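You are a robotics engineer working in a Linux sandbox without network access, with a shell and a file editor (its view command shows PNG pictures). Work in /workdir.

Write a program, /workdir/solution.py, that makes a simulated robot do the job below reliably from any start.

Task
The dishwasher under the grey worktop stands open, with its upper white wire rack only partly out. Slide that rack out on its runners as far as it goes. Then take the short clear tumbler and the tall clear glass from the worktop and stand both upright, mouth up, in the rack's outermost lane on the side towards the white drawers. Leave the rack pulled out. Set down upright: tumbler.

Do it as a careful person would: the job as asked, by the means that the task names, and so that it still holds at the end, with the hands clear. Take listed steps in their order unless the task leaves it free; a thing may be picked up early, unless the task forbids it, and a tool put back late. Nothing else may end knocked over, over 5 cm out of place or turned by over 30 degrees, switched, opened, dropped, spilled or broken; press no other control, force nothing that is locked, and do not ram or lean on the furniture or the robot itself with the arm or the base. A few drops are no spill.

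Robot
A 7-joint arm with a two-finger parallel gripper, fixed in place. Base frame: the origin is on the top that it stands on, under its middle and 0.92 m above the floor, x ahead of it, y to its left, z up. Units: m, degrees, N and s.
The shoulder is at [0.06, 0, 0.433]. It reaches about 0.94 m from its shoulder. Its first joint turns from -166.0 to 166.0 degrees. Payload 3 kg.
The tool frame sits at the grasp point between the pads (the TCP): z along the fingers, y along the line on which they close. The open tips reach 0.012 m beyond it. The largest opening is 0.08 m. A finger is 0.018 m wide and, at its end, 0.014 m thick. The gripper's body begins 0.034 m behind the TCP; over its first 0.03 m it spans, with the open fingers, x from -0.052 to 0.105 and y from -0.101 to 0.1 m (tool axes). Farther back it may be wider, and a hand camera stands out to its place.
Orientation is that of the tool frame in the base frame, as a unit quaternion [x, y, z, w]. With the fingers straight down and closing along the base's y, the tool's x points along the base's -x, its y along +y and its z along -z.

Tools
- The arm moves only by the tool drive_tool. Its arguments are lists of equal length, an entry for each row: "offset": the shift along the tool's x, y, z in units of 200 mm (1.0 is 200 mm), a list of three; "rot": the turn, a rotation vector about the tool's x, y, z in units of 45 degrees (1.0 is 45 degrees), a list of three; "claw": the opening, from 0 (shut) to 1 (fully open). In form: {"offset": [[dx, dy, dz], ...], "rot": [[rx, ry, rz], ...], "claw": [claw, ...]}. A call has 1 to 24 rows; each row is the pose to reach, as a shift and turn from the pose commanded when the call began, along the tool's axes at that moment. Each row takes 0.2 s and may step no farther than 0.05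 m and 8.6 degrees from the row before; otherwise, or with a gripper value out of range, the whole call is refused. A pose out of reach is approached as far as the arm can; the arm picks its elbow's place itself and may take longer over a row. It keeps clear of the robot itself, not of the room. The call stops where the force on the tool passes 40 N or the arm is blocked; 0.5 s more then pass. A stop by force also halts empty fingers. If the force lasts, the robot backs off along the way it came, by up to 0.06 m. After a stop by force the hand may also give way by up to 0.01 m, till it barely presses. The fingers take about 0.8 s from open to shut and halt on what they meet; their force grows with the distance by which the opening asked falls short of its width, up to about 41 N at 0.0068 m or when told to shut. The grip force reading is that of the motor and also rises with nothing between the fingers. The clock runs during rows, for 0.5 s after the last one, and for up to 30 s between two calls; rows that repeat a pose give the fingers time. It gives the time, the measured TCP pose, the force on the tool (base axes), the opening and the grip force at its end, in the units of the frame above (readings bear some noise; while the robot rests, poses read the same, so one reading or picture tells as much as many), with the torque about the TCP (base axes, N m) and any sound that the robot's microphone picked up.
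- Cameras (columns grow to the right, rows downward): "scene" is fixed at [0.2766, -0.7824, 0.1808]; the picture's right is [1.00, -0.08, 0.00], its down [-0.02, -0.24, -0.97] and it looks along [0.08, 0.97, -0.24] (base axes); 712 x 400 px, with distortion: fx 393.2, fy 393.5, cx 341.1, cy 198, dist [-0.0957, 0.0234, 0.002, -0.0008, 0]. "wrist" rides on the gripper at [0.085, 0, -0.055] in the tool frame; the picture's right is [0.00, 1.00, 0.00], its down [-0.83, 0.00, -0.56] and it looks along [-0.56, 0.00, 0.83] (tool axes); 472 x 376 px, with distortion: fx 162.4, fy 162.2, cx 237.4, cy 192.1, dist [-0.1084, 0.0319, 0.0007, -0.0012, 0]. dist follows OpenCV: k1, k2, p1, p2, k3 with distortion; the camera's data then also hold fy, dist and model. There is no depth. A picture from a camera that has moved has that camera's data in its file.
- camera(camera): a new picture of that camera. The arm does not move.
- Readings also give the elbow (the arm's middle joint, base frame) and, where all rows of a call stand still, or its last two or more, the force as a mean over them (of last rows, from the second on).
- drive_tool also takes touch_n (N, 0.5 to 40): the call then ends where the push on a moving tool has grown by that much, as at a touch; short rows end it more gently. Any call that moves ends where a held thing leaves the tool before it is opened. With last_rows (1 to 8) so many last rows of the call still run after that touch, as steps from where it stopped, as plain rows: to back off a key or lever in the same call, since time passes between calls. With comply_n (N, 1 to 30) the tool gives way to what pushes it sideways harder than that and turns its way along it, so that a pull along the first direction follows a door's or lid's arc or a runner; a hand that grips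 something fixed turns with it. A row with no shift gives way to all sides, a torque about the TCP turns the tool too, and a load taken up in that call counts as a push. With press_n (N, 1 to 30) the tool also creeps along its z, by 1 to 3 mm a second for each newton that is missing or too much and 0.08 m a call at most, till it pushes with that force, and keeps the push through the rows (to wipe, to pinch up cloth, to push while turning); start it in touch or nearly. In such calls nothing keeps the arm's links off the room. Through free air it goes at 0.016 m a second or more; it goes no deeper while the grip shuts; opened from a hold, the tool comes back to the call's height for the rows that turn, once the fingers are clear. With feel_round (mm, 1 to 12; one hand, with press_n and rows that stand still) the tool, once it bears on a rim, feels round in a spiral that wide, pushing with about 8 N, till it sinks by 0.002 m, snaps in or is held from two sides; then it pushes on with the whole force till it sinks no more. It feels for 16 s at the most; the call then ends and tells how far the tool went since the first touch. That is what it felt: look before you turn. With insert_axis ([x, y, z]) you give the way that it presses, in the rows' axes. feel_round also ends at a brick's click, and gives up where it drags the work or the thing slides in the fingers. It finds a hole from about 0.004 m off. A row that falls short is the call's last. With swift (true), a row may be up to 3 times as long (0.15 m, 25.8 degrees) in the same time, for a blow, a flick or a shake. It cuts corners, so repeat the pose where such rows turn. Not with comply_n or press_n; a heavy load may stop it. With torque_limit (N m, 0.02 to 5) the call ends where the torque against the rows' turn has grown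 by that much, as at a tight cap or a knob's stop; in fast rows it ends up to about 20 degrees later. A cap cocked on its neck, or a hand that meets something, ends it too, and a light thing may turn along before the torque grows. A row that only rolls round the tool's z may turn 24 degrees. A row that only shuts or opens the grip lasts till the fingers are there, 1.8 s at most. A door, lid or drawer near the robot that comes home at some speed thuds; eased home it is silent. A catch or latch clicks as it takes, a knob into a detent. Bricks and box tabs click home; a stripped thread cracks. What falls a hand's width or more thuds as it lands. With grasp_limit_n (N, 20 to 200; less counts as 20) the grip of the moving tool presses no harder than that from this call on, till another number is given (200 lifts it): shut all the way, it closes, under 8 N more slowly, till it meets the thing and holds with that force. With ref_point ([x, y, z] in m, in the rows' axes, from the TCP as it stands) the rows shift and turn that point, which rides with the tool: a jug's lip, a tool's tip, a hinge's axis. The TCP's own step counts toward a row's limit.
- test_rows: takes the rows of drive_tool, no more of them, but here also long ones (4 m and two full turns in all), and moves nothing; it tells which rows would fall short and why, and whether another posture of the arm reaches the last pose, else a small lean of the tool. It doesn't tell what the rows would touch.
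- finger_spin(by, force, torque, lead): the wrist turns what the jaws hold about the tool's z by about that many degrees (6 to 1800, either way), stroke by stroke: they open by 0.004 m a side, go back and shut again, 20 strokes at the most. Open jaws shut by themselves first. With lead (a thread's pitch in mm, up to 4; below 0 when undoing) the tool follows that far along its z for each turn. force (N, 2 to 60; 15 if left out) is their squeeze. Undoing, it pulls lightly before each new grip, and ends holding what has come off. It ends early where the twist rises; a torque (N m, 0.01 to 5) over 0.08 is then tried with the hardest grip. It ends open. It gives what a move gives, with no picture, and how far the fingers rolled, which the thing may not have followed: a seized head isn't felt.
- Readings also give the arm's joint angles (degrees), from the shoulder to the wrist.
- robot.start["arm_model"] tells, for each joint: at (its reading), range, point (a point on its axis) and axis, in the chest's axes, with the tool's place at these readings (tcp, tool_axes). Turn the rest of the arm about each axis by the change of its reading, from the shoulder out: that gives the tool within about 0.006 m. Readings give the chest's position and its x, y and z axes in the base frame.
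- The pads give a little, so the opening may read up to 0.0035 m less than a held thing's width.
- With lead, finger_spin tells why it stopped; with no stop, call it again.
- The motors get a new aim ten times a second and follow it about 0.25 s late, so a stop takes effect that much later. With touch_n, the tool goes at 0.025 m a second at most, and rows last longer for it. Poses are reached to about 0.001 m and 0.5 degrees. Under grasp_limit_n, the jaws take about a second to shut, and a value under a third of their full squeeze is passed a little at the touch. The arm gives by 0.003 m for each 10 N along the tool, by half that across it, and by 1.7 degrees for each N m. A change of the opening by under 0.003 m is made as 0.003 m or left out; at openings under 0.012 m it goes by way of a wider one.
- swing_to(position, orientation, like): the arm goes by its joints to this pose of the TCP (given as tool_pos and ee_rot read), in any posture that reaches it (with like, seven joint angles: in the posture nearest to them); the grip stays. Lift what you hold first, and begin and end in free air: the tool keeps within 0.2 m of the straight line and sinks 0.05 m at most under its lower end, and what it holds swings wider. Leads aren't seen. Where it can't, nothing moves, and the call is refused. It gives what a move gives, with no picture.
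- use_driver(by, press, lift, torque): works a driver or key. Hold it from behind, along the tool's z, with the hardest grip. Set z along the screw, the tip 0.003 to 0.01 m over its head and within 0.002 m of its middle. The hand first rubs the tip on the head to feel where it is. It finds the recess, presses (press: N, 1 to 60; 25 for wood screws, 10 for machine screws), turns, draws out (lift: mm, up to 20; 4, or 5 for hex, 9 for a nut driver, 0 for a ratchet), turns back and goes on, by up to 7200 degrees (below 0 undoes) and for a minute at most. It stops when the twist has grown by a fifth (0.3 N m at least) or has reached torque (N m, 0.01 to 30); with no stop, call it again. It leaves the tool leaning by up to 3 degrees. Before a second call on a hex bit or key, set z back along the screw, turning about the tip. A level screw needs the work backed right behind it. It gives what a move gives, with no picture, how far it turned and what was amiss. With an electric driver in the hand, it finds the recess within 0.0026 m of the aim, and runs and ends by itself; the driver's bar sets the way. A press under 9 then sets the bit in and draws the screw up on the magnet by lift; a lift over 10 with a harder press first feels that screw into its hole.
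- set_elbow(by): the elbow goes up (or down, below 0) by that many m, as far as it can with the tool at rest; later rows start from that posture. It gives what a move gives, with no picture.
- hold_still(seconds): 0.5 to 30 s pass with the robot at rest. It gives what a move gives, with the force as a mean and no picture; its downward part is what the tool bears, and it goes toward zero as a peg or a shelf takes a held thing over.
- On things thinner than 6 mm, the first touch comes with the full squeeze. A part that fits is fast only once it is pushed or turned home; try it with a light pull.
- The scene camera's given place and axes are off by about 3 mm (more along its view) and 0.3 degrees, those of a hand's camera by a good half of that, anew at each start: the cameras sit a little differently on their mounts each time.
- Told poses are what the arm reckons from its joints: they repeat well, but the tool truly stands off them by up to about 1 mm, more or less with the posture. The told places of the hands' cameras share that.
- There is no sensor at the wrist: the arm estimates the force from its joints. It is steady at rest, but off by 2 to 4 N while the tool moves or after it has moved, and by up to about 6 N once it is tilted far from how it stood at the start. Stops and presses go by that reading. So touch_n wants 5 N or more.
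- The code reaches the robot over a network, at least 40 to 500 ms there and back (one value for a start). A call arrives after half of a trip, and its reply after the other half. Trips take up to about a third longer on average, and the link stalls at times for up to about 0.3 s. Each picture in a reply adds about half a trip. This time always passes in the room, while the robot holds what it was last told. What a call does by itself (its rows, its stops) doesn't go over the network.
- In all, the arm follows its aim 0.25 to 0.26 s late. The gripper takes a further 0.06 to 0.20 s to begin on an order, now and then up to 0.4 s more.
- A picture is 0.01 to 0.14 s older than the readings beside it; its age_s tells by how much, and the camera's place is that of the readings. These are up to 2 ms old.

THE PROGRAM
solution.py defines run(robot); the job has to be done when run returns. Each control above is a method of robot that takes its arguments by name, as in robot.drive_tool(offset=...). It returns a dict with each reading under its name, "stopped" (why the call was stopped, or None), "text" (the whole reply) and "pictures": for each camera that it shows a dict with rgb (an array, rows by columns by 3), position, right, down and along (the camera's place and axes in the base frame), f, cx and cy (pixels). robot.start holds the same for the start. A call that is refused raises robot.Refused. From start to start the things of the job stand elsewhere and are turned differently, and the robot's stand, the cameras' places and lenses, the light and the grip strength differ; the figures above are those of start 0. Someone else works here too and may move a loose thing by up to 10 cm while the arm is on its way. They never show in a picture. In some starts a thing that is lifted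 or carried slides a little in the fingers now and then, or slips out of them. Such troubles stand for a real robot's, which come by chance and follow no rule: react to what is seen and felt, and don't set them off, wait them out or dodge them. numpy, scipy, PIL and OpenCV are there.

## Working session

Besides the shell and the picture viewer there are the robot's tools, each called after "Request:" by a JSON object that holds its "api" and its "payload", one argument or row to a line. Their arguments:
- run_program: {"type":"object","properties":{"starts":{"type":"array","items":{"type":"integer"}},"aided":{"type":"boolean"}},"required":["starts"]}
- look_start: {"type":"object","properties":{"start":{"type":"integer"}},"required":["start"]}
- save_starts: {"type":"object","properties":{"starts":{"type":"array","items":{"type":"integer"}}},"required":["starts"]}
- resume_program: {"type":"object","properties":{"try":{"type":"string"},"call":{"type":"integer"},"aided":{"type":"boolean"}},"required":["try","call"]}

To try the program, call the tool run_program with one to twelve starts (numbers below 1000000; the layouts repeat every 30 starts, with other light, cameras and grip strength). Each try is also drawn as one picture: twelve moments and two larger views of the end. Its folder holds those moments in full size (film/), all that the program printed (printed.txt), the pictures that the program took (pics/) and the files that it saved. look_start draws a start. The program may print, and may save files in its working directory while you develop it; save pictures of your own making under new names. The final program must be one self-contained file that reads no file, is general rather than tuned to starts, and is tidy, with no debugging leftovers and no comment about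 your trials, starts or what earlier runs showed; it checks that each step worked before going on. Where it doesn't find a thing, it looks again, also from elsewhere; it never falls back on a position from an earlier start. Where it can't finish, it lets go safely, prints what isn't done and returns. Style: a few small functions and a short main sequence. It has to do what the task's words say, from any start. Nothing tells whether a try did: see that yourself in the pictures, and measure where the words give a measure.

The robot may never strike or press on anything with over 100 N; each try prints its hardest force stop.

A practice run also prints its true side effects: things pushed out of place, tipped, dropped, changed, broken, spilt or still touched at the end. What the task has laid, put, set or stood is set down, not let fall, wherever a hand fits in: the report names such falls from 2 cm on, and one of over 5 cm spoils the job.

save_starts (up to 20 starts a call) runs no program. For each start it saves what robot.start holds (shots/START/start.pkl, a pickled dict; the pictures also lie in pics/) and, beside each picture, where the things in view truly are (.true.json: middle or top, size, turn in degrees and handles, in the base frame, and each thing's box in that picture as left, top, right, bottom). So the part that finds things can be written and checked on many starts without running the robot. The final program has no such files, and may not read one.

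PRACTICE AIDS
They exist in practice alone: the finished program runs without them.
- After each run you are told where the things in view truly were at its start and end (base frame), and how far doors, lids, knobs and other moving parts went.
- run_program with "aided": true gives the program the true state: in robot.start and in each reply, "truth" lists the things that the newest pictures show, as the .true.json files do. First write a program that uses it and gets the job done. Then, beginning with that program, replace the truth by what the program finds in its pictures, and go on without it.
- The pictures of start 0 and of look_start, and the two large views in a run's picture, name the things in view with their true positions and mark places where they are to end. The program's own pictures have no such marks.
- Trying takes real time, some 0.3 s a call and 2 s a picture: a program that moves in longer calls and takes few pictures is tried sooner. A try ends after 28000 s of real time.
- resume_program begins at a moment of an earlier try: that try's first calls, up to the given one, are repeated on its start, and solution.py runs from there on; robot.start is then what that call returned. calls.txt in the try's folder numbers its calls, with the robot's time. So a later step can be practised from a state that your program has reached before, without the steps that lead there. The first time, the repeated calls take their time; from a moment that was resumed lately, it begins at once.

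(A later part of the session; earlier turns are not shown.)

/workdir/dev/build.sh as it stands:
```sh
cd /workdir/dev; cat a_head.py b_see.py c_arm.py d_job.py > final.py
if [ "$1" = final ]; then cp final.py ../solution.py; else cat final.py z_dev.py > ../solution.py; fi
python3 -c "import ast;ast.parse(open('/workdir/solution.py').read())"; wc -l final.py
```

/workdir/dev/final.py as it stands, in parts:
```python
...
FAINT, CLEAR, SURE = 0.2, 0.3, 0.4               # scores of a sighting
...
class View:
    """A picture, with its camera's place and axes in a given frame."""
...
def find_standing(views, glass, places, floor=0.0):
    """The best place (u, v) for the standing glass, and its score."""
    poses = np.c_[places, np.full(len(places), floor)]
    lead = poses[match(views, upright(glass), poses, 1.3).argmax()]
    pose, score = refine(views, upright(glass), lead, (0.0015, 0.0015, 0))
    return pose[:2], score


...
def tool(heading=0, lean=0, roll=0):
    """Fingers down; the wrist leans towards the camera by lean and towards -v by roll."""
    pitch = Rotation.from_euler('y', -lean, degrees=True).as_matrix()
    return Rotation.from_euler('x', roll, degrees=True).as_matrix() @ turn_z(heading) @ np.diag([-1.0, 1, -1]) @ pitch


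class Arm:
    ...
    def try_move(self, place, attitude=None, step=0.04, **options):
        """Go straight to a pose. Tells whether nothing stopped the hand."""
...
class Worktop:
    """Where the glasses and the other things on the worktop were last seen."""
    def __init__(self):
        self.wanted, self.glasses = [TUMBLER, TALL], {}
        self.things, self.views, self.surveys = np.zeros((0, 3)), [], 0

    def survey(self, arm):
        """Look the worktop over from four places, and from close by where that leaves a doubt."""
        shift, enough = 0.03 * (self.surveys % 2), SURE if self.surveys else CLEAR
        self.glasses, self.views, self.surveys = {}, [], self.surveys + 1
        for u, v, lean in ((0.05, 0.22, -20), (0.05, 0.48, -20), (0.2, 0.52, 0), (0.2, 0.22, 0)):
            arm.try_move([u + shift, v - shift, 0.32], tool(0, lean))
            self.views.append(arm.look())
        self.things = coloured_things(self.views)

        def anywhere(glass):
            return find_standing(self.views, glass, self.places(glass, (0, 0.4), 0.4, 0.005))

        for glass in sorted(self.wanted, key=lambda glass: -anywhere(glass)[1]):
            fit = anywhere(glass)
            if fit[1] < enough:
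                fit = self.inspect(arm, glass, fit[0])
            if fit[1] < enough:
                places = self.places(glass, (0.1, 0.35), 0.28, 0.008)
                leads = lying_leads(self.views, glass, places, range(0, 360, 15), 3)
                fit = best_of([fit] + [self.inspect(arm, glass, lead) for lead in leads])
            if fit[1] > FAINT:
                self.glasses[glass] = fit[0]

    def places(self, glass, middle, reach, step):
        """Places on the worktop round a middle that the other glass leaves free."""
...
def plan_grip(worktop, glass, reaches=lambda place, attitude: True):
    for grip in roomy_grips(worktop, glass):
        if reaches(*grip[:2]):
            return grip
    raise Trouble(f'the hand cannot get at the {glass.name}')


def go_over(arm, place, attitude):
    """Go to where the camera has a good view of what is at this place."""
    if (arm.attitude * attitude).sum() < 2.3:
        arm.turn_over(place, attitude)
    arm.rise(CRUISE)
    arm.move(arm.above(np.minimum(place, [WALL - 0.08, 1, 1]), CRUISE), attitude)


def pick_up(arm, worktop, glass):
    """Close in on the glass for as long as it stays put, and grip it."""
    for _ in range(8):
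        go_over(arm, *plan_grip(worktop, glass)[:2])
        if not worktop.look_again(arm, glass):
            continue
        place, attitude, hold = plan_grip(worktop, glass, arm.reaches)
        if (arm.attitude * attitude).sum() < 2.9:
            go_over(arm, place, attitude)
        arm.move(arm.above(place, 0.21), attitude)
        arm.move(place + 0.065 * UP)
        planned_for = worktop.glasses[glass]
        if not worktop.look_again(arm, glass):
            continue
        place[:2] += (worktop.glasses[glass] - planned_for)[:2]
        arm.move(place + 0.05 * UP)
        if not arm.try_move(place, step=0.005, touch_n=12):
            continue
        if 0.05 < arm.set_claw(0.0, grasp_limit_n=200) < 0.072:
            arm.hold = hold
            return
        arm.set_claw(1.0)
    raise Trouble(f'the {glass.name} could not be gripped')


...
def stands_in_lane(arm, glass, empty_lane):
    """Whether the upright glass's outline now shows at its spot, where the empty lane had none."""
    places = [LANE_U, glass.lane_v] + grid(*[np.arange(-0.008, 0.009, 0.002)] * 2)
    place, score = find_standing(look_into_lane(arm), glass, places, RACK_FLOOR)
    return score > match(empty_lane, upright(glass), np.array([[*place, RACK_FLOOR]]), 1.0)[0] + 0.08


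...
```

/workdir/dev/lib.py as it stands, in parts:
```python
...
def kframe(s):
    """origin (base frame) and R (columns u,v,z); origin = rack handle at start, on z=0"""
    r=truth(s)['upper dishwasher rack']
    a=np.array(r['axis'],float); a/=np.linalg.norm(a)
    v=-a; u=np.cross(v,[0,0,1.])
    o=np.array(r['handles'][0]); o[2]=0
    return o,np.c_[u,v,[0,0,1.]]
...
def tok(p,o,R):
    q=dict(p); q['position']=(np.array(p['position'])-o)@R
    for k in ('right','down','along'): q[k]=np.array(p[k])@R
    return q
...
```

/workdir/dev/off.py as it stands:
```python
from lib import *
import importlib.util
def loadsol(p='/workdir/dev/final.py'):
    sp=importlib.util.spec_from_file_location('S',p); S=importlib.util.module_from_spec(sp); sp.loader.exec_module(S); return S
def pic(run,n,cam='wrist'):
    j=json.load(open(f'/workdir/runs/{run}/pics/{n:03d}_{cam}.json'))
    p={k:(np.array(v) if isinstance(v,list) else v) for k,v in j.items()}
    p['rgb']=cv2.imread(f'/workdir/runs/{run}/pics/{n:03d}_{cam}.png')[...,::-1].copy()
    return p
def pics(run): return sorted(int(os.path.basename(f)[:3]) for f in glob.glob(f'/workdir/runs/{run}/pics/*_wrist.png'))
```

```bash
cd /workdir/dev; python3 - <<'EOF'
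p='d_job.py'; s=open(p).read()
s=s.replace("RACK_FLOOR]]), 1.0)[0] + 0.08","RACK_FLOOR]]), 1.0)[0] + 0.17")
s=s.replace('''        self.things, self.views, self.surveys = np.zeros((0, 3)), [], 0
''','''        self.things, self.views, self.surveys = np.zeros((0, 3)), [], 0
        self.aside = np.zeros(3)                 # every other search looks from a little aside
''')
s=s.replace('''        shift, enough = 0.03 * (self.surveys % 2), SURE if self.surveys else CLEAR
''','''        self.aside, enough = np.array([0.03, -0.03, 0]) * (self.surveys % 2), SURE if self.surveys else CLEAR
''')
s=s.replace("arm.try_move([u + shift, v - shift, 0.32], tool(0, lean))","arm.try_move([u, v, 0.32] + self.aside, tool(0, lean))")
s=s.replace('''        go_over(arm, *plan_grip(worktop, glass)[:2])
''','''        place, attitude, _ = plan_grip(worktop, glass)
        go_over(arm, place + worktop.aside, attitude)
''')
open(p,'w').write(s)
EOF
sh build.sh final; diff final_v1.py final.py; cat > insp.py <<'EOF'
from off import *
A,B=loadsol('final_v1.py'),loadsol('final.py')
for d in sorted(glob.glob('/workdir/runs/019_*')+glob.glob('/workdir/runs/020_*')):
    L=pickle.load(open(d+'/log.pkl','rb'))
    I=[e for e in L if e['tag'].startswith('look_at')]
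    for k in range(0,len(I),3):
        tr=I[k:k+3]; e=tr[0]
        lead=e['pose'][0][:2]-[0.06,0]
        G={t['name']:((np.array(t['centre'])-e['o'])@e['K']) for x in tr for t in x['truth'] or [] if ('tumbler' in t['name'] or 'tall glass' in t['name']) and 'centre' in t and 'goal' not in t['name']}
        near=[(n[:6],T.round(3)) for n,T in G.items() if np.linalg.norm(T[:2]-lead)<0.12]
        out=[]
        for S in (A,B):
            V=[S.View(x['pic'],True,x['o'],x['K']) for x in tr]
            W=S.Worktop()
            out+=[round(float(S.find_standing(V,g,W.places(g,lead,0.08,0.004))[1]),2) for g in (S.TUMBLER,S.TALL)]
        print(os.path.basename(d),e['n'],near,out)
EOF
python3 insp.py
```

```text
864 final.py
104c104,107
<         """How clearly a bright wire (or else any outline) runs through each point along its way."""
---
>         """How clearly a bright wire (or else any outline) runs through each point along its way.
> 
>         Also gives how much each point counts: the length of its way, if it is seen.
>         """
105a109
>         weight = seen * np.linalg.norm(ways, axis=-1)
111c115
<             return np.tanh(-across / 0.15) * seen, seen
---
>             return np.tanh(-across / 0.15) * weight, weight
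115c119
<         return (strong - astray) / (strong + astray + 0.015) * seen, seen
---
>         return (strong - astray) / (strong + astray + 0.015) * weight, weight
124,125c128,129
<             strength, seen = view.lines(*shape(part, view), blur, bright)
<             total, count = total + strength.mean(1), count + seen.mean(1)
---
>             strength, weight = view.lines(*shape(part, view), blur, bright)
>             total, count = total + strength.mean(1), count + weight.mean(1)
197a202
>     shown = np.minimum(graze / 0.8, 1)           # seen from straight above, a glass shows only its rim
201c206
<     arcs = [(ring, glass.height, glass.rim_radius), (front, 0, glass.foot_radius)]
---
>     arcs = [(ring, glass.height, glass.rim_radius, 1), (front, 0, glass.foot_radius, shown)]
203c208
<         arcs.append((ring, glass.base, glass.foot_radius - 0.002))
---
>         arcs.append((ring, glass.base, glass.foot_radius - 0.002, 1))
205c210
<     for angles, up, radius in arcs:
---
>     for angles, up, radius, weight in arcs:
207c212
<         ways.append(np.cos(angles) * side - np.sin(angles) * near)
---
>         ways.append(weight * (np.cos(angles) * side - np.sin(angles) * near))
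212c217
<         ways.append(np.repeat(axes + taper * out, len(up), 1))
---
>         ways.append(np.repeat(shown * (axes + taper * out), len(up), 1))
500a506
>         self.aside = np.zeros(3)                 # every other search looks from a little aside
504c510
<         shift, enough = 0.03 * (self.surveys % 2), SURE if self.surveys else CLEAR
---
>         self.aside, enough = np.array([0.03, -0.03, 0]) * (self.surveys % 2), SURE if self.surveys else CLEAR
507c513
<             arm.try_move([u + shift, v - shift, 0.32], tool(0, lean))
---
>             arm.try_move([u, v, 0.32] + self.aside, tool(0, lean))
636c642,643
<         go_over(arm, *plan_grip(worktop, glass)[:2])
---
>         place, attitude, _ = plan_grip(worktop, glass)
>         go_over(arm, place + worktop.aside, attitude)
790c797
<     return score > match(empty_lane, upright(glass), np.array([[*place, RACK_FLOOR]]), 1.0)[0] + 0.08
---
>     return score > match(empty_lane, upright(glass), np.array([[*place, RACK_FLOOR]]), 1.0)[0] + 0.17
019_start12 52 [('plain ', array([0.107, 0.471, 0.05 ]))] [0.27, 0.26, 0.45, 0.21]
019_start12 58 [] [0.17, 0.11, 0.15, 0.11]
019_start12 64 [] [0.11, 0.12, 0.1, 0.12]
019_start12 70 [('plain ', array([0.107, 0.471, 0.05 ])), ('tall g', array([0.231, 0.463, 0.075]))] [0.31, 0.42, 0.32, 0.42]
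019_start12 76 [('plain ', array([0.107, 0.471, 0.05 ])), ('tall g', array([0.231, 0.463, 0.075]))] [0.42, 0.49, 0.43, 0.49]
019_start17 56 [] [0.15, 0.17, 0.22, 0.16]
019_start17 62 [('tall g', array([0.016, 0.345, 0.031]))] [0.22, 0.22, 0.21, 0.18]
019_start17 68 [] [0.15, 0.13, 0.15, 0.13]
019_start17 74 [('plain ', array([-0.055,  0.241,  0.05 ]))] [0.44, 0.12, 0.44, 0.12]
019_start20 58 [] [0.23, 0.19, 0.14, 0.19]
019_start20 64 [('tall g', array([0.155, 0.489, 0.031]))] [0.19, 0.17, 0.14, 0.13]
019_start20 70 [] [0.18, 0.18, 0.13, 0.18]
019_start20 76 [] [0.12, 0.16, 0.11, 0.11]
019_start20 114 [('plain ', array([0.033, 0.197, 0.05 ]))] [0.47, 0.21, 0.59, 0.22]
019_start20 120 [] [0.19, 0.24, 0.22, 0.2]
019_start20 126 [] [0.15, 0.13, 0.15, 0.13]
019_start20 132 [('tall g', array([0.155, 0.489, 0.031]))] [0.2, 0.16, 0.14, 0.12]
019_start20 138 [('plain ', array([0.033, 0.197, 0.05 ]))] [0.09, 0.08, 0.11, 0.08]
019_start22 53 [('plain ', array([0.051, 0.135, 0.05 ]))] [0.39, 0.15, 0.5, 0.22]
019_start22 59 [] [0.19, 0.12, 0.19, 0.15]
019_start22 65 [] [0.3, 0.35, 0.29, 0.36]
019_start22 71 [('plain ', array([0.051, 0.135, 0.05 ]))] [0.31, 0.23, 0.52, 0.23]
019_start22 77 [('tall g', array([0.24 , 0.399, 0.075]))] [0.16, 0.48, 0.16, 0.48]
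019_start23 56 [('plain ', array([0.1 , 0.18, 0.05]))] [0.38, 0.3, 0.49, 0.22]
019_start23 62 [] [0.22, 0.23, 0.16, 0.23]
019_start23 68 [('tall g', array([0.237, 0.462, 0.031]))] [0.1, 0.09, 0.09, 0.09]
019_start23 74 [] [0.12, 0.15, 0.12, 0.15]
019_start23 80 [] [0.12, 0.11, 0.15, 0.11]
019_start23 86 [('tall g', array([0.237, 0.462, 0.031]))] [0.12, 0.08, 0.12, 0.1]
019_start23 92 [] [0.22, 0.22, 0.11, 0.22]
019_start23 98 [] [0.09, 0.12, 0.11, 0.12]
019_start24 58 [] [0.16, 0.15, 0.23, 0.23]
019_start24 64 [('tall g', array([0.189, 0.433, 0.031]))] [0.16, 0.25, 0.18, 0.22]
019_start24 70 [] [0.06, 0.09, 0.06, 0.09]
019_start24 76 [] [0.24, 0.21, 0.21, 0.31]
020_start58 73 [('tall g', array([0.029, 0.512, 0.075]))] [0.24, 0.48, 0.26, 0.64]
```

Request:
{"api": "run_program", "payload": {
  "starts": [151,120,122,123,124,125,126,127,128,129,111,112],
  "aided": false
}}

```text
start 151: the program ran to its end; ended at 278 s after 177 calls; force stops 0; side effects: none; picture: runs/023_start151/film.png
truly, at the start (base frame, m): upper dishwasher rack middle [0.442, 0.028, -0.32], slid to 0.18 (shut 0.0, open 0.44); plain tumbler middle [0.315, -0.048, 0.05], turned 152.0 degrees; tall glass middle [0.64, 0.27, 0.075], turned -82.0 degrees; dishwasher water valve middle [0.728, -0.303, 0.109], turned to 180.0 degrees (shut 0.0, open 180.0)
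truly, at the end (base frame, m): upper dishwasher rack middle [0.442, -0.232, -0.32], slid to 0.44 (shut 0.0, open 0.44); plain tumbler middle [0.252, -0.304, -0.296], turned 150.0 degrees; upper rack glass lane top [0.252, -0.23, -0.346], turned 0.0 degrees; tall glass middle [0.252, -0.377, -0.271], turned -81.0 degrees; dishwasher water valve middle [0.728, -0.303, 0.109], turned to 180.0 degrees (shut 0.0, open 180.0)
truly, parts that move: upper dishwasher rack slides from 0 (shut) to 440 (open) mm: 180 at the start, 180 to 440 on the way, 440 at the end; dishwasher water valve turns from 0 (shut) to 180 (open) degrees: 180 at the start, 180 to 180 on the way, 180 at the end; upper spray arm turns from 0 (shut) to 360 (open) degrees: 0 at the start, 0 to 0 on the way, -0 at the end; detergent flap turns from 0 (shut) to 100 (open) degrees: -0 at the start, -0 to -0 on the way, -0 at the end; dishwasher door turns from 0 (shut) to 88 (open) degrees: 49 at the start, 49 to 49 on the way, 49 at the end; bottle pull-out drawer slides from 0 (shut) to 420 (open) mm: 0 at the start, 0 to 0 on the way, 0 at the end; pedal bin lid turns from 0 (shut) to 75 (open) degrees: -0 at the start, -0 to -0 on the way, -0 at the end
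Trying again: the arm cannot reach a pose that it needs.
Done.

start 120: the program ran to its end; ended at 212 s after 122 calls; force stops 0; side effects: none; picture: runs/023_start120/film.png
truly, at the start (base frame, m): upper dishwasher rack middle [0.292, 0.261, -0.32], slid to 0.18 (shut 0.0, open 0.44); plain tumbler middle [0.492, 0.353, 0.05], turned 11.0 degrees; upper rack glass lane top [0.157, 0.129, -0.346], turned 45.0 degrees; tall glass middle [0.272, 0.51, 0.075], turned 64.0 degrees; pink pot holder pad middle [0.305, 0.735, 0.375], its own corners [[0.216, 0.839, 0.376], [0.307, 0.73, 0.239], [0.405, 0.648, 0.373], [0.305, 0.737, 0.516]], 10% lying open; blue slotted block middle [0.154, 0.638, 0.093], turned 48.0 degrees; salt pot lid middle [0.169, 0.798, 0.1], turned 45.0 degrees
truly, at the end (base frame, m): upper dishwasher rack middle [0.476, 0.077, -0.32], slid to 0.44 (shut 0.0, open 0.44); plain tumbler middle [0.393, -0.106, -0.296], turned 9.0 degrees; upper rack glass lane top [0.341, -0.055, -0.346], turned 45.0 degrees; tall glass middle [0.444, -0.156, -0.271], turned 79.0 degrees; dishwasher water valve middle [0.729, 0.23, 0.109], turned to 180.0 degrees (shut 0.0, open 180.0)
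truly, parts that move: upper dishwasher rack slides from 0 (shut) to 440 (open) mm: 180 at the start, 180 to 440 on the way, 440 at the end; dishwasher water valve turns from 0 (shut) to 180 (open) degrees: 180 at the start, 180 to 180 on the way, 180 at the end; upper spray arm turns from 0 (shut) to 360 (open) degrees: 0 at the start, 0 to 0 on the way, -0 at the end; detergent flap turns from 0 (shut) to 100 (open) degrees: -0 at the start, -0 to -0 on the way, -0 at the end; dishwasher door turns from 0 (shut) to 88 (open) degrees: 49 at the start, 49 to 49 on the way, 49 at the end; bottle pull-out drawer slides from 0 (shut) to 420 (open) mm: 0 at the start, 0 to 0 on the way, 0 at the end
Done.

start 122: the program ran to its end; ended at 188 s after 128 calls; force stops 0; side effects: none; picture: runs/023_start122/film.png
truly, at the start (base frame, m): upper dishwasher rack middle [0.292, 0.332, -0.32], slid to 0.18 (shut 0.0, open 0.44); plain tumbler middle [0.489, 0.508, 0.05], turned -161.0 degrees; tall glass middle [0.347, 0.578, 0.075], turned 27.0 degrees; dishwasher water valve middle [0.729, 0.301, 0.109], turned to 180.0 degrees (shut 0.0, open 180.0)
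truly, at the end (base frame, m): upper dishwasher rack middle [0.476, 0.148, -0.32], slid to 0.44 (shut 0.0, open 0.44); plain tumbler middle [0.394, -0.035, -0.296], turned -162.0 degrees; upper rack glass lane top [0.341, 0.015, -0.346], turned 45.0 degrees; tall glass middle [0.441, -0.086, -0.271], turned 28.0 degrees; dishwasher water valve middle [0.729, 0.301, 0.109], turned to 180.0 degrees (shut 0.0, open 180.0)
truly, parts that move: upper dishwasher rack slides from 0 (shut) to 440 (open) mm: 180 at the start, 180 to 440 on the way, 440 at the end; dishwasher water valve turns from 0 (shut) to 180 (open) degrees: 180 at the start, 180 to 180 on the way, 180 at the end; upper spray arm turns from 0 (shut) to 360 (open) degrees: 0 at the start, 0 to 0 on the way, -0 at the end; detergent flap turns from 0 (shut) to 100 (open) degrees: -0 at the start, -0 to -0 on the way, -0 at the end; dishwasher door turns from 0 (shut) to 88 (open) degrees: 49 at the start, 49 to 49 on the way, 49 at the end; bottle pull-out drawer slides from 0 (shut) to 420 (open) mm: 0 at the start, 0 to 0 on the way, 0 at the end; pedal bin lid turns from 0 (shut) to 75 (open) degrees: -0 at the start, -0 to -0 on the way, -0 at the end
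Done.

start 123: the program ran to its end; ended at 242 s after 139 calls; force stops 0; side effects: none; picture: runs/023_start123/film.png
truly, at the start (base frame, m): upper dishwasher rack middle [0.442, 0.028, -0.32], slid to 0.18 (shut 0.0, open 0.44); plain tumbler middle [0.525, 0.25, 0.05], turned 81.0 degrees; tall glass middle [0.702, 0.044, 0.075], turned 175.0 degrees; blue slotted block middle [0.486, 0.393, 0.093], turned 3.0 degrees; pink pot holder pad middle [0.785, 0.355, 0.375], its own corners [[0.796, 0.491, 0.376], [0.784, 0.349, 0.239], [0.795, 0.222, 0.373], [0.787, 0.356, 0.516]], 10% lying open; salt pot lid middle [0.734, 0.495, 0.1], turned 0.0 degrees; beige pot holder middle [0.396, 0.588, 0.387], turned 0.0 degrees; salt pot middle [0.736, 0.495, 0.041], turned -22.0 degrees
truly, at the end (base frame, m): upper dishwasher rack middle [0.442, -0.232, -0.32], slid to 0.44 (shut 0.0, open 0.44); plain tumbler middle [0.255, -0.306, -0.296], turned 68.0 degrees; upper rack glass lane top [0.252, -0.23, -0.346], turned 0.0 degrees; tall glass middle [0.255, -0.375, -0.271], turned 176.0 degrees; dishwasher water valve middle [0.728, -0.303, 0.109], turned to 180.0 degrees (shut 0.0, open 180.0)
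truly, parts that move: upper dishwasher rack slides from 0 (shut) to 440 (open) mm: 180 at the start, 179.9 to 440 on the way, 440 at the end; dishwasher water valve turns from 0 (shut) to 180 (open) degrees: 180 at the start, 180 to 180 on the way, 180 at the end; upper spray arm turns from 0 (shut) to 360 (open) degrees: 0 at the start, 0 to 0 on the way, 0 at the end; detergent flap turns from 0 (shut) to 100 (open) degrees: -0 at the start, -0 to -0 on the way, -0 at the end; dishwasher door turns from 0 (shut) to 88 (open) degrees: 49 at the start, 49 to 49 on the way, 49 at the end; bottle pull-out drawer slides from 0 (shut) to 420 (open) mm: 0 at the start, 0 to 0 on the way, 0 at the end
Done.

start 124: the program ran to its end; ended at 186 s after 124 calls; force stops 0; side effects: none; picture: runs/023_start124/film.png
truly, at the start (base frame, m): upper dishwasher rack middle [0.442, 0.028, -0.32], slid to 0.18 (shut 0.0, open 0.44); plain tumbler middle [0.531, 0.077, 0.05], turned 59.0 degrees; upper rack glass lane top [0.252, 0.03, -0.346], turned 0.0 degrees; tall glass middle [0.505, 0.264, 0.075], turned 4.0 degrees
truly, at the end (base frame, m): upper dishwasher rack middle [0.442, -0.232, -0.32], slid to 0.44 (shut 0.0, open 0.44); plain tumbler middle [0.255, -0.304, -0.296], turned 59.0 degrees; upper rack glass lane top [0.252, -0.23, -0.346], turned 0.0 degrees; tall glass middle [0.255, -0.376, -0.271], turned 4.0 degrees; dishwasher water valve middle [0.728, -0.303, 0.109], turned to 180.0 degrees (shut 0.0, open 180.0)
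truly, parts that move: upper dishwasher rack slides from 0 (shut) to 440 (open) mm: 180 at the start, 180 to 440 on the way, 440 at the end; dishwasher water valve turns from 0 (shut) to 180 (open) degrees: 180 at the start, 180 to 180 on the way, 180 at the end; upper spray arm turns from 0 (shut) to 360 (open) degrees: 0 at the start, 0 to 0 on the way, 0 at the end; detergent flap turns from 0 (shut) to 100 (open) degrees: -0 at the start, -0 to -0 on the way, -0 at the end; dishwasher door turns from 0 (shut) to 88 (open) degrees: 49 at the start, 49 to 49 on the way, 49 at the end; bottle pull-out drawer slides from 0 (shut) to 420 (open) mm: 0 at the start, 0 to 0 on the way, 0 at the end
Done.

start 125: the program ran to its end; ended at 184 s after 123 calls; force stops 0; side effects: none; picture: runs/023_start125/film.png
truly, at the start (base frame, m): upper dishwasher rack middle [0.292, 0.261, -0.32], slid to 0.18 (shut 0.0, open 0.44); plain tumbler middle [0.337, 0.402, 0.05], turned 162.0 degrees; upper rack glass lane top [0.157, 0.129, -0.346], turned 45.0 degrees; tall glass middle [0.193, 0.613, 0.075], turned -168.0 degrees; blue slotted block middle [0.017, 0.502, 0.093], turned 48.0 degrees; pink pot holder pad middle [0.305, 0.735, 0.375], its own corners [[0.216, 0.839, 0.376], [0.307, 0.73, 0.239], [0.405, 0.648, 0.373], [0.305, 0.737, 0.516]], 10% lying open; salt pot lid middle [0.169, 0.798, 0.1], turned 45.0 degrees; pink pot holder middle [0.306, 0.737, 0.523], turned -46.0 degrees; beige pot holder middle [-0.135, 0.625, 0.387], turned 45.0 degrees; salt pot middle [0.171, 0.8, 0.041], turned 23.0 degrees
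truly, at the end (base frame, m): upper dishwasher rack middle [0.476, 0.077, -0.32], slid to 0.44 (shut 0.0, open 0.44); plain tumbler middle [0.395, -0.107, -0.296], turned 161.0 degrees; upper rack glass lane top [0.341, -0.055, -0.346], turned 45.0 degrees; tall glass middle [0.446, -0.156, -0.271], turned -168.0 degrees; dishwasher water valve middle [0.729, 0.23, 0.109], turned to 180.0 degrees (shut 0.0, open 180.0)
truly, parts that move: upper dishwasher rack slides from 0 (shut) to 440 (open) mm: 180 at the start, 180 to 440 on the way, 440 at the end; dishwasher water valve turns from 0 (shut) to 180 (open) degrees: 180 at the start, 180 to 180 on the way, 180 at the end; upper spray arm turns from 0 (shut) to 360 (open) degrees: 0 at the start, 0 to 0 on the way, -0 at the end; detergent flap turns from 0 (shut) to 100 (open) degrees: -0 at the start, -0 to -0 on the way, -0 at the end; dishwasher door turns from 0 (shut) to 88 (open) degrees: 49 at the start, 49 to 49 on the way, 49 at the end; bottle pull-out drawer slides from 0 (shut) to 420 (open) mm: 0 at the start, 0 to 0 on the way, 0 at the end
Done.

start 126: the program ran to its end; ended at 253 s after 125 calls; force stops 0; side effects: none; picture: runs/023_start126/film.png
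truly, at the start (base frame, m): upper dishwasher rack middle [0.442, 0.028, -0.32], slid to 0.18 (shut 0.0, open 0.44); plain tumbler middle [0.631, 0.239, 0.05], turned -98.0 degrees; tall glass middle [0.383, 0.222, 0.075], turned -157.0 degrees; dishwasher water valve middle [0.728, -0.303, 0.109], turned to 180.0 degrees (shut 0.0, open 180.0)
truly, at the end (base frame, m): upper dishwasher rack middle [0.442, -0.232, -0.32], slid to 0.44 (shut 0.0, open 0.44); plain tumbler middle [0.254, -0.303, -0.296], turned -98.0 degrees; upper rack glass lane top [0.252, -0.23, -0.346], turned 0.0 degrees; tall glass middle [0.256, -0.375, -0.271], turned -157.0 degrees; dishwasher water valve middle [0.728, -0.303, 0.109], turned to 180.0 degrees (shut 0.0, open 180.0)
truly, parts that move: upper dishwasher rack slides from 0 (shut) to 440 (open) mm: 180 at the start, 180 to 440 on the way, 440 at the end; dishwasher water valve turns from 0 (shut) to 180 (open) degrees: 180 at the start, 180 to 180 on the way, 180 at the end; upper spray arm turns from 0 (shut) to 360 (open) degrees: 0 at the start, 0 to 0 on the way, -0 at the end; detergent flap turns from 0 (shut) to 100 (open) degrees: -0 at the start, -0 to -0 on the way, -0 at the end; dishwasher door turns from 0 (shut) to 88 (open) degrees: 49 at the start, 49 to 49 on the way, 49 at the end; bottle pull-out drawer slides from 0 (shut) to 420 (open) mm: 0 at the start, 0 to 0 on the way, 0 at the end
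Done.

start 127: the program ran to its end; ended at 317 s after 174 calls; force stops 0; side effects: none; picture: runs/023_start127/film.png
truly, at the start (base frame, m): upper dishwasher rack middle [0.292, 0.332, -0.32], slid to 0.18 (shut 0.0, open 0.44); plain tumbler middle [0.092, 0.371, 0.05], turned 62.0 degrees; upper rack glass lane top [0.157, 0.199, -0.346], turned 45.0 degrees; tall glass middle [0.267, 0.414, 0.075], turned 111.0 degrees; blue slotted block middle [0.057, 0.613, 0.093], turned 48.0 degrees; pink pot holder pad middle [0.305, 0.806, 0.375], its own corners [[0.216, 0.91, 0.376], [0.307, 0.801, 0.239], [0.405, 0.719, 0.373], [0.305, 0.808, 0.516]], 10% lying open
truly, at the end (base frame, m): upper dishwasher rack middle [0.476, 0.148, -0.32], slid to 0.44 (shut 0.0, open 0.44); plain tumbler middle [0.394, -0.038, -0.296], turned 62.0 degrees; upper rack glass lane top [0.341, 0.015, -0.346], turned 45.0 degrees; tall glass middle [0.445, -0.087, -0.271], turned 114.0 degrees; dishwasher water valve middle [0.729, 0.301, 0.109], turned to 180.0 degrees (shut 0.0, open 180.0)
truly, parts that move: upper dishwasher rack slides from 0 (shut) to 440 (open) mm: 180 at the start, 180 to 440 on the way, 440 at the end; dishwasher water valve turns from 0 (shut) to 180 (open) degrees: 180 at the start, 180 to 180 on the way, 180 at the end; upper spray arm turns from 0 (shut) to 360 (open) degrees: 0 at the start, 0 to 0 on the way, -0 at the end; detergent flap turns from 0 (shut) to 100 (open) degrees: -0 at the start, -0 to -0 on the way, -0 at the end; dishwasher door turns from 0 (shut) to 88 (open) degrees: 49 at the start, 49 to 49 on the way, 49 at the end; bottle pull-out drawer slides from 0 (shut) to 420 (open) mm: 0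 at the start, 0 to 0 on the way, 0 at the end
Trying again: the tall glass slipped out of the fingers.
Trying again: the tall glass slipped out of the fingers.
Done.

start 128: the program ran to its end; ended at 192 s after 125 calls; force stops 0; side effects: none; picture: runs/023_start128/film.png
truly, at the start (base frame, m): upper dishwasher rack middle [0.442, 0.028, -0.32], slid to 0.18 (shut 0.0, open 0.44); plain tumbler middle [0.412, 0.151, 0.05], turned 145.0 degrees; upper rack glass lane top [0.252, 0.03, -0.346], turned 0.0 degrees; tall glass middle [0.509, 0.029, 0.075], turned -6.0 degrees; dishwasher water valve middle [0.728, -0.303, 0.109], turned to 180.0 degrees (shut 0.0, open 180.0)
truly, at the end (base frame, m): upper dishwasher rack middle [0.442, -0.232, -0.32], slid to 0.4399 (shut 0.0, open 0.44); plain tumbler middle [0.254, -0.304, -0.296], turned 144.0 degrees; upper rack glass lane top [0.252, -0.23, -0.346], turned 0.0 degrees; tall glass middle [0.256, -0.373, -0.271], turned -6.0 degrees; dishwasher water valve middle [0.728, -0.303, 0.109], turned to 180.0 degrees (shut 0.0, open 180.0)
truly, parts that move: upper dishwasher rack slides from 0 (shut) to 440 (open) mm: 180 at the start, 179.5 to 440 on the way, 439.9 at the end; dishwasher water valve turns from 0 (shut) to 180 (open) degrees: 180 at the start, 180 to 180 on the way, 180 at the end; upper spray arm turns from 0 (shut) to 360 (open) degrees: 0 at the start, 0 to 0 on the way, 0 at the end; detergent flap turns from 0 (shut) to 100 (open) degrees: -0 at the start, -0 to -0 on the way, -0 at the end; dishwasher door turns from 0 (shut) to 88 (open) degrees: 49 at the start, 49 to 49 on the way, 49 at the end; bottle pull-out drawer slides from 0 (shut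) to 420 (open) mm: 0 at the start, 0 to 0 on the way, 0 at the end
Done.

start 129: the program ran to its end; ended at 192 s after 125 calls; force stops 0; side effects: none; picture: runs/023_start129/film.png
truly, at the start (base frame, m): upper dishwasher rack middle [0.292, 0.261, -0.32], slid to 0.18 (shut 0.0, open 0.44); plain tumbler middle [0.36, 0.539, 0.05], turned -132.0 degrees; tall glass middle [0.099, 0.496, 0.075], turned -126.0 degrees; pink pot holder pad middle [0.305, 0.735, 0.375], its own corners [[0.216, 0.839, 0.376], [0.307, 0.73, 0.239], [0.405, 0.648, 0.373], [0.305, 0.737, 0.516]], 10% lying open; blue slotted block middle [0.037, 0.687, 0.093], turned 47.0 degrees; salt pot lid middle [0.169, 0.798, 0.1], turned 45.0 degrees; beige pot holder middle [-0.135, 0.625, 0.387], turned 45.0 degrees; pink pot holder middle [0.306, 0.737, 0.523], turned -46.0 degrees; salt pot middle [0.171, 0.8, 0.041], turned 23.0 degrees; round pot holder middle [0.06, 0.82, 0.482], turned 45.0 degrees; butter paddle middle [0.138, 0.872, 0.098], turned 45.0 degrees
truly, at the end (base frame, m): upper dishwasher rack middle [0.476, 0.077, -0.32], slid to 0.44 (shut 0.0, open 0.44); plain tumbler middle [0.395, -0.107, -0.296], turned -132.0 degrees; upper rack glass lane top [0.341, -0.055, -0.346], turned 45.0 degrees; tall glass middle [0.447, -0.158, -0.271], turned -126.0 degrees; dishwasher water valve middle [0.729, 0.23, 0.109], turned to 180.0 degrees (shut 0.0, open 180.0)
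truly, parts that move: upper dishwasher rack slides from 0 (shut) to 440 (open) mm: 180 at the start, 180 to 440 on the way, 440 at the end; dishwasher water valve turns from 0 (shut) to 180 (open) degrees: 180 at the start, 180 to 180 on the way, 180 at the end; upper spray arm turns from 0 (shut) to 360 (open) degrees: 0 at the start, 0 to 0 on the way, -0 at the end; detergent flap turns from 0 (shut) to 100 (open) degrees: -0 at the start, -0 to -0 on the way, -0 at the end; dishwasher door turns from 0 (shut) to 88 (open) degrees: 49 at the start, 49 to 49 on the way, 49 at the end; bottle pull-out drawer slides from 0 (shut) to 420 (open) mm: 0 at the start, 0 to 0 on the way, 0 at the end
Done.

start 111: the program ran to its end; ended at 243 s after 149 calls; force stops 0; side effects: none; picture: runs/023_start111/film.png
truly, at the start (base frame, m): upper dishwasher rack middle [0.292, 0.332, -0.32], slid to 0.18 (shut 0.0, open 0.44); plain tumbler middle [0.202, 0.618, 0.05], turned -179.0 degrees; upper rack glass lane top [0.157, 0.199, -0.346], turned 45.0 degrees; tall glass middle [0.255, 0.748, 0.075], turned 102.0 degrees
truly, at the end (base frame, m): upper dishwasher rack middle [0.476, 0.148, -0.32], slid to 0.44 (shut 0.0, open 0.44); plain tumbler middle [0.392, -0.034, -0.296], turned -165.0 degrees; upper rack glass lane top [0.341, 0.015, -0.346], turned 45.0 degrees; tall glass middle [0.446, -0.082, -0.271], turned 72.0 degrees; dishwasher water valve middle [0.729, 0.301, 0.109], turned to 180.0 degrees (shut 0.0, open 180.0)
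truly, parts that move: upper dishwasher rack slides from 0 (shut) to 440 (open) mm: 180 at the start, 180 to 440 on the way, 440 at the end; dishwasher water valve turns from 0 (shut) to 180 (open) degrees: 180 at the start, 180 to 180 on the way, 180 at the end; upper spray arm turns from 0 (shut) to 360 (open) degrees: 0 at the start, 0 to 0 on the way, 0 at the end; detergent flap turns from 0 (shut) to 100 (open) degrees: -0 at the start, -0 to -0 on the way, -0 at the end; dishwasher door turns from 0 (shut) to 88 (open) degrees: 49 at the start, 49 to 49 on the way, 49 at the end; bottle pull-out drawer slides from 0 (shut) to 420 (open) mm: 0 at the start, 0 to 0 on the way, 0 at the end
Trying again: the tall glass slipped out of the fingers.
Done.

start 112: the program ran to its end; ended at 190 s after 122 calls; force stops 0; side effects: none; picture: runs/023_start112/film.png
truly, at the start (base frame, m): upper dishwasher rack middle [0.292, 0.332, -0.32], slid to 0.18 (shut 0.0, open 0.44); plain tumbler middle [0.398, 0.302, 0.05], turned 28.0 degrees; tall glass middle [0.347, 0.622, 0.075], turned -74.0 degrees
truly, at the end (base frame, m): upper dishwasher rack middle [0.476, 0.148, -0.32], slid to 0.44 (shut 0.0, open 0.44); plain tumbler middle [0.395, -0.035, -0.296], turned 29.0 degrees; upper rack glass lane top [0.341, 0.015, -0.346], turned 45.0 degrees; tall glass middle [0.446, -0.085, -0.271], turned -75.0 degrees; dishwasher water valve middle [0.729, 0.301, 0.109], turned to 180.0 degrees (shut 0.0, open 180.0)
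truly, parts that move: upper dishwasher rack slides from 0 (shut) to 440 (open) mm: 180 at the start, 179.9 to 440 on the way, 440 at the end; dishwasher water valve turns from 0 (shut) to 180 (open) degrees: 180 at the start, 180 to 180 on the way, 180 at the end; upper spray arm turns from 0 (shut) to 360 (open) degrees: 0 at the start, 0 to 0 on the way, -0 at the end; detergent flap turns from 0 (shut) to 100 (open) degrees: -0 at the start, -0 to -0 on the way, -0 at the end; dishwasher door turns from 0 (shut) to 88 (open) degrees: 49 at the start, 49 to 49 on the way, 49 at the end; bottle pull-out drawer slides from 0 (shut) to 420 (open) mm: 0 at the start, 0 to 0 on the way, 0 at the end
Done.
```

```bash
cd /workdir; cmp solution.py dev/final.py && cp solution.py dev/final_v2.py; cat runs/023_start151/printed.txt; sed -n 50,135p runs/023_start151/calls.txt | awk '{printf "%s:%s(%s) ", $1, $4, $2}'; echo; cd dev; python3 - <<'EOF'
from off import *
o,R=kframe(151)
for n in pics('023_start151'):
    if n<50: continue
    p=pic('023_start151',n); k=tok(p,o,R)
    X=-(0.83*k['down']+0.56*k['along']); Z=-0.56*k['down']+0.83*k['along']
    print(n,(k['position']-0.085*X+0.055*Z).round(3),'z',Z.round(2),'y',k['right'].round(2))
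EOF
```

```text
Trying again: the arm cannot reach a pose that it needs.
Done.
50:drive_tool(72.4) 51:drive_tool(73.4) 52:camera(73.6) 53:test_rows(74.0) 54:drive_tool(75.1) 55:drive_tool(78.6) 56:camera(78.8) 57:drive_tool(81.3) 58:drive_tool(82.2) 59:camera(82.4) 60:test_rows(82.8) 61:drive_tool(84.1) 62:drive_tool(86.0) 63:camera(86.2) 64:drive_tool(87.4) 65:drive_tool(90.1) 66:drive_tool(92.4) 67:drive_tool(93.6) 68:camera(93.9) 69:drive_tool(96.1) 70:camera(96.3) 71:drive_tool(97.5) 72:camera(97.7) 73:drive_tool(99.6) 74:drive_tool(100.7) 75:drive_tool(102.7) 76:drive_tool(104.4) 77:drive_tool(106.9) 78:drive_tool(111.2) 79:drive_tool(112.5) 80:drive_tool(113.8) 81:drive_tool(115.2) 82:drive_tool(118.1) 83:drive_tool(120.4) 84:drive_tool(121.8) 85:drive_tool(124.5) 86:drive_tool(126.2) 87:swing_to(129.9) 88:drive_tool(131.6) 89:camera(131.8) 90:drive_tool(134.2) 91:camera(134.4) 92:drive_tool(136.0) 93:camera(136.2) 94:drive_tool(138.6) 95:camera(138.8) 96:drive_tool(141.9) 97:camera(142.1) 98:drive_tool(143.6) 99:camera(143.8) 100:drive_tool(145.3) 101:camera(145.5) 102:drive_tool(146.9) 103:drive_tool(148.1) 104:camera(148.3) 105:test_rows(148.7) 106:drive_tool(149.8) 107:drive_tool(150.9) 108:camera(151.1) 109:drive_tool(152.2) 110:drive_tool(155.1) 111:drive_tool(157.4) 112:drive_tool(158.6) 113:camera(158.8) 114:drive_tool(161.0) 115:camera(161.3) 116:drive_tool(162.7) 117:camera(163.0) 118:drive_tool(165.2) 119:drive_tool(167.6) 120:drive_tool(169.1) 121:drive_tool(174.8) 122:drive_tool(180.2) 123:drive_tool(185.8) 124:drive_tool(189.7) 125:drive_tool(191.0) 126:drive_tool(192.3) 127:drive_tool(193.6) 128:drive_tool(196.6) 129:drive_tool(198.9) 130:drive_tool(199.8) 131:drive_tool(201.7) 132:camera(201.9) 133:drive_tool(203.3) 134:camera(203.6) 135:drive_tool(204.7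) 
53 [0.047 0.22  0.319] z [-0.34 -0.   -0.94] y [-0.  1. -0.]
55 [0.044 0.481 0.32 ] z [-0.34 -0.   -0.94] y [-0.  1. -0.]
57 [0.194 0.522 0.32 ] z [ 0.01  0.01 -1.  ] y [-0.01  1.    0.01]
60 [0.196 0.222 0.32 ] z [ 0. -0. -1.] y [-0.01  1.   -0.  ]
64 [-0.071  0.134  0.25 ] z [ 0.  0. -1.] y [-0.01  1.    0.  ]
69 [-0.128  0.152  0.14 ] z [ 0.01 -0.   -1.  ] y [-0.01  1.   -0.  ]
72 [-0.043  0.15   0.249] z [ 0.  0. -1.] y [-0.01  1.    0.  ]
77 [-0.044  0.152  0.141] z [ 0. -0. -1.] y [-0.01  1.   -0.  ]
83 [-0.042  0.151  0.115] z [ 0. -0. -1.] y [-0.01  1.   -0.  ]
86 [-0.023 -0.009  0.114] z [ 0. -0. -1.] y [-0.01  1.   -0.  ]
88 [-0.023 -0.059  0.115] z [ 0. -0. -1.] y [-0.01  1.   -0.  ]
111 [0.076 0.192 0.319] z [-0.34 -0.   -0.94] y [-0.  1. -0.]
113 [0.075 0.45  0.32 ] z [-0.34 -0.   -0.94] y [-0.01  1.    0.  ]
115 [0.225 0.492 0.319] z [ 0.  0. -1.] y [-0.01  1.    0.  ]
118 [0.226 0.191 0.321] z [ 0.01  0.   -1.  ] y [-0.01  1.    0.  ]
120 [0.158 0.171 0.229] z [ 0.01  0.   -1.  ] y [-0.01  1.    0.  ]
122 [0.16  0.219 0.229] z [ 0. -0. -1.] y [-0.01  1.   -0.  ]
124 [0.2   0.126 0.23 ] z [ 0. -0. -1.] y [-0.01  1.   -0.  ]
128 [0.125 0.143 0.249] z [ 0.01  0.   -1.  ] y [-0.01  1.    0.  ]
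132 [0.095 0.169 0.139] z [-0.  0. -1.] y [-0.01  1.    0.  ]
138 [0.096 0.171 0.114] z [-0.  0. -1.] y [-0.01  1.    0.  ]
140 [0.097 0.011 0.115] z [-0.  0. -1.] y [-0.01  1.    0.  ]
142 [ 0.097 -0.058  0.115] z [-0.  0. -1.] y [-0.01  1.    0.  ]
161 [-0.123 -0.119 -0.04 ] z [-0. -0. -1.] y [-0.01  1.   -0.  ]
163 [-0.102 -0.18  -0.061] z [ 0.01 -0.   -1.  ] y [-0.01  1.   -0.  ]
165 [-0.082 -0.16  -0.061] z [ 0.01 -0.   -1.  ] y [-0.01  1.   -0.  ]
171 [0.229 0.446 0.25 ] z [-0. -0. -1.] y [-0.01  1.   -0.  ]
175 [0.195 0.47  0.189] z [ 0.01  0.   -1.  ] y [-0.01  1.    0.  ]
181 [0.196 0.473 0.164] z [ 0.01  0.   -1.  ] y [-0.01  1.    0.  ]
183 [0.177 0.313 0.167] z [ 0.01  0.   -1.  ] y [-0.01  1.    0.  ]
185 [ 0.157 -0.058  0.166] z [ 0.01  0.   -1.  ] y [-0.01  1.    0.  ]
203 [-0.123 -0.12  -0.041] z [ 0.  0. -1.] y [-0.01  1.    0.  ]
205 [-0.103 -0.18  -0.061] z [ 0.  0. -1.] y [-0.01  1.    0.  ]
207 [-0.082 -0.159 -0.061] z [ 0.01 -0.01 -1.  ] y [ 0.    1.   -0.01]
```

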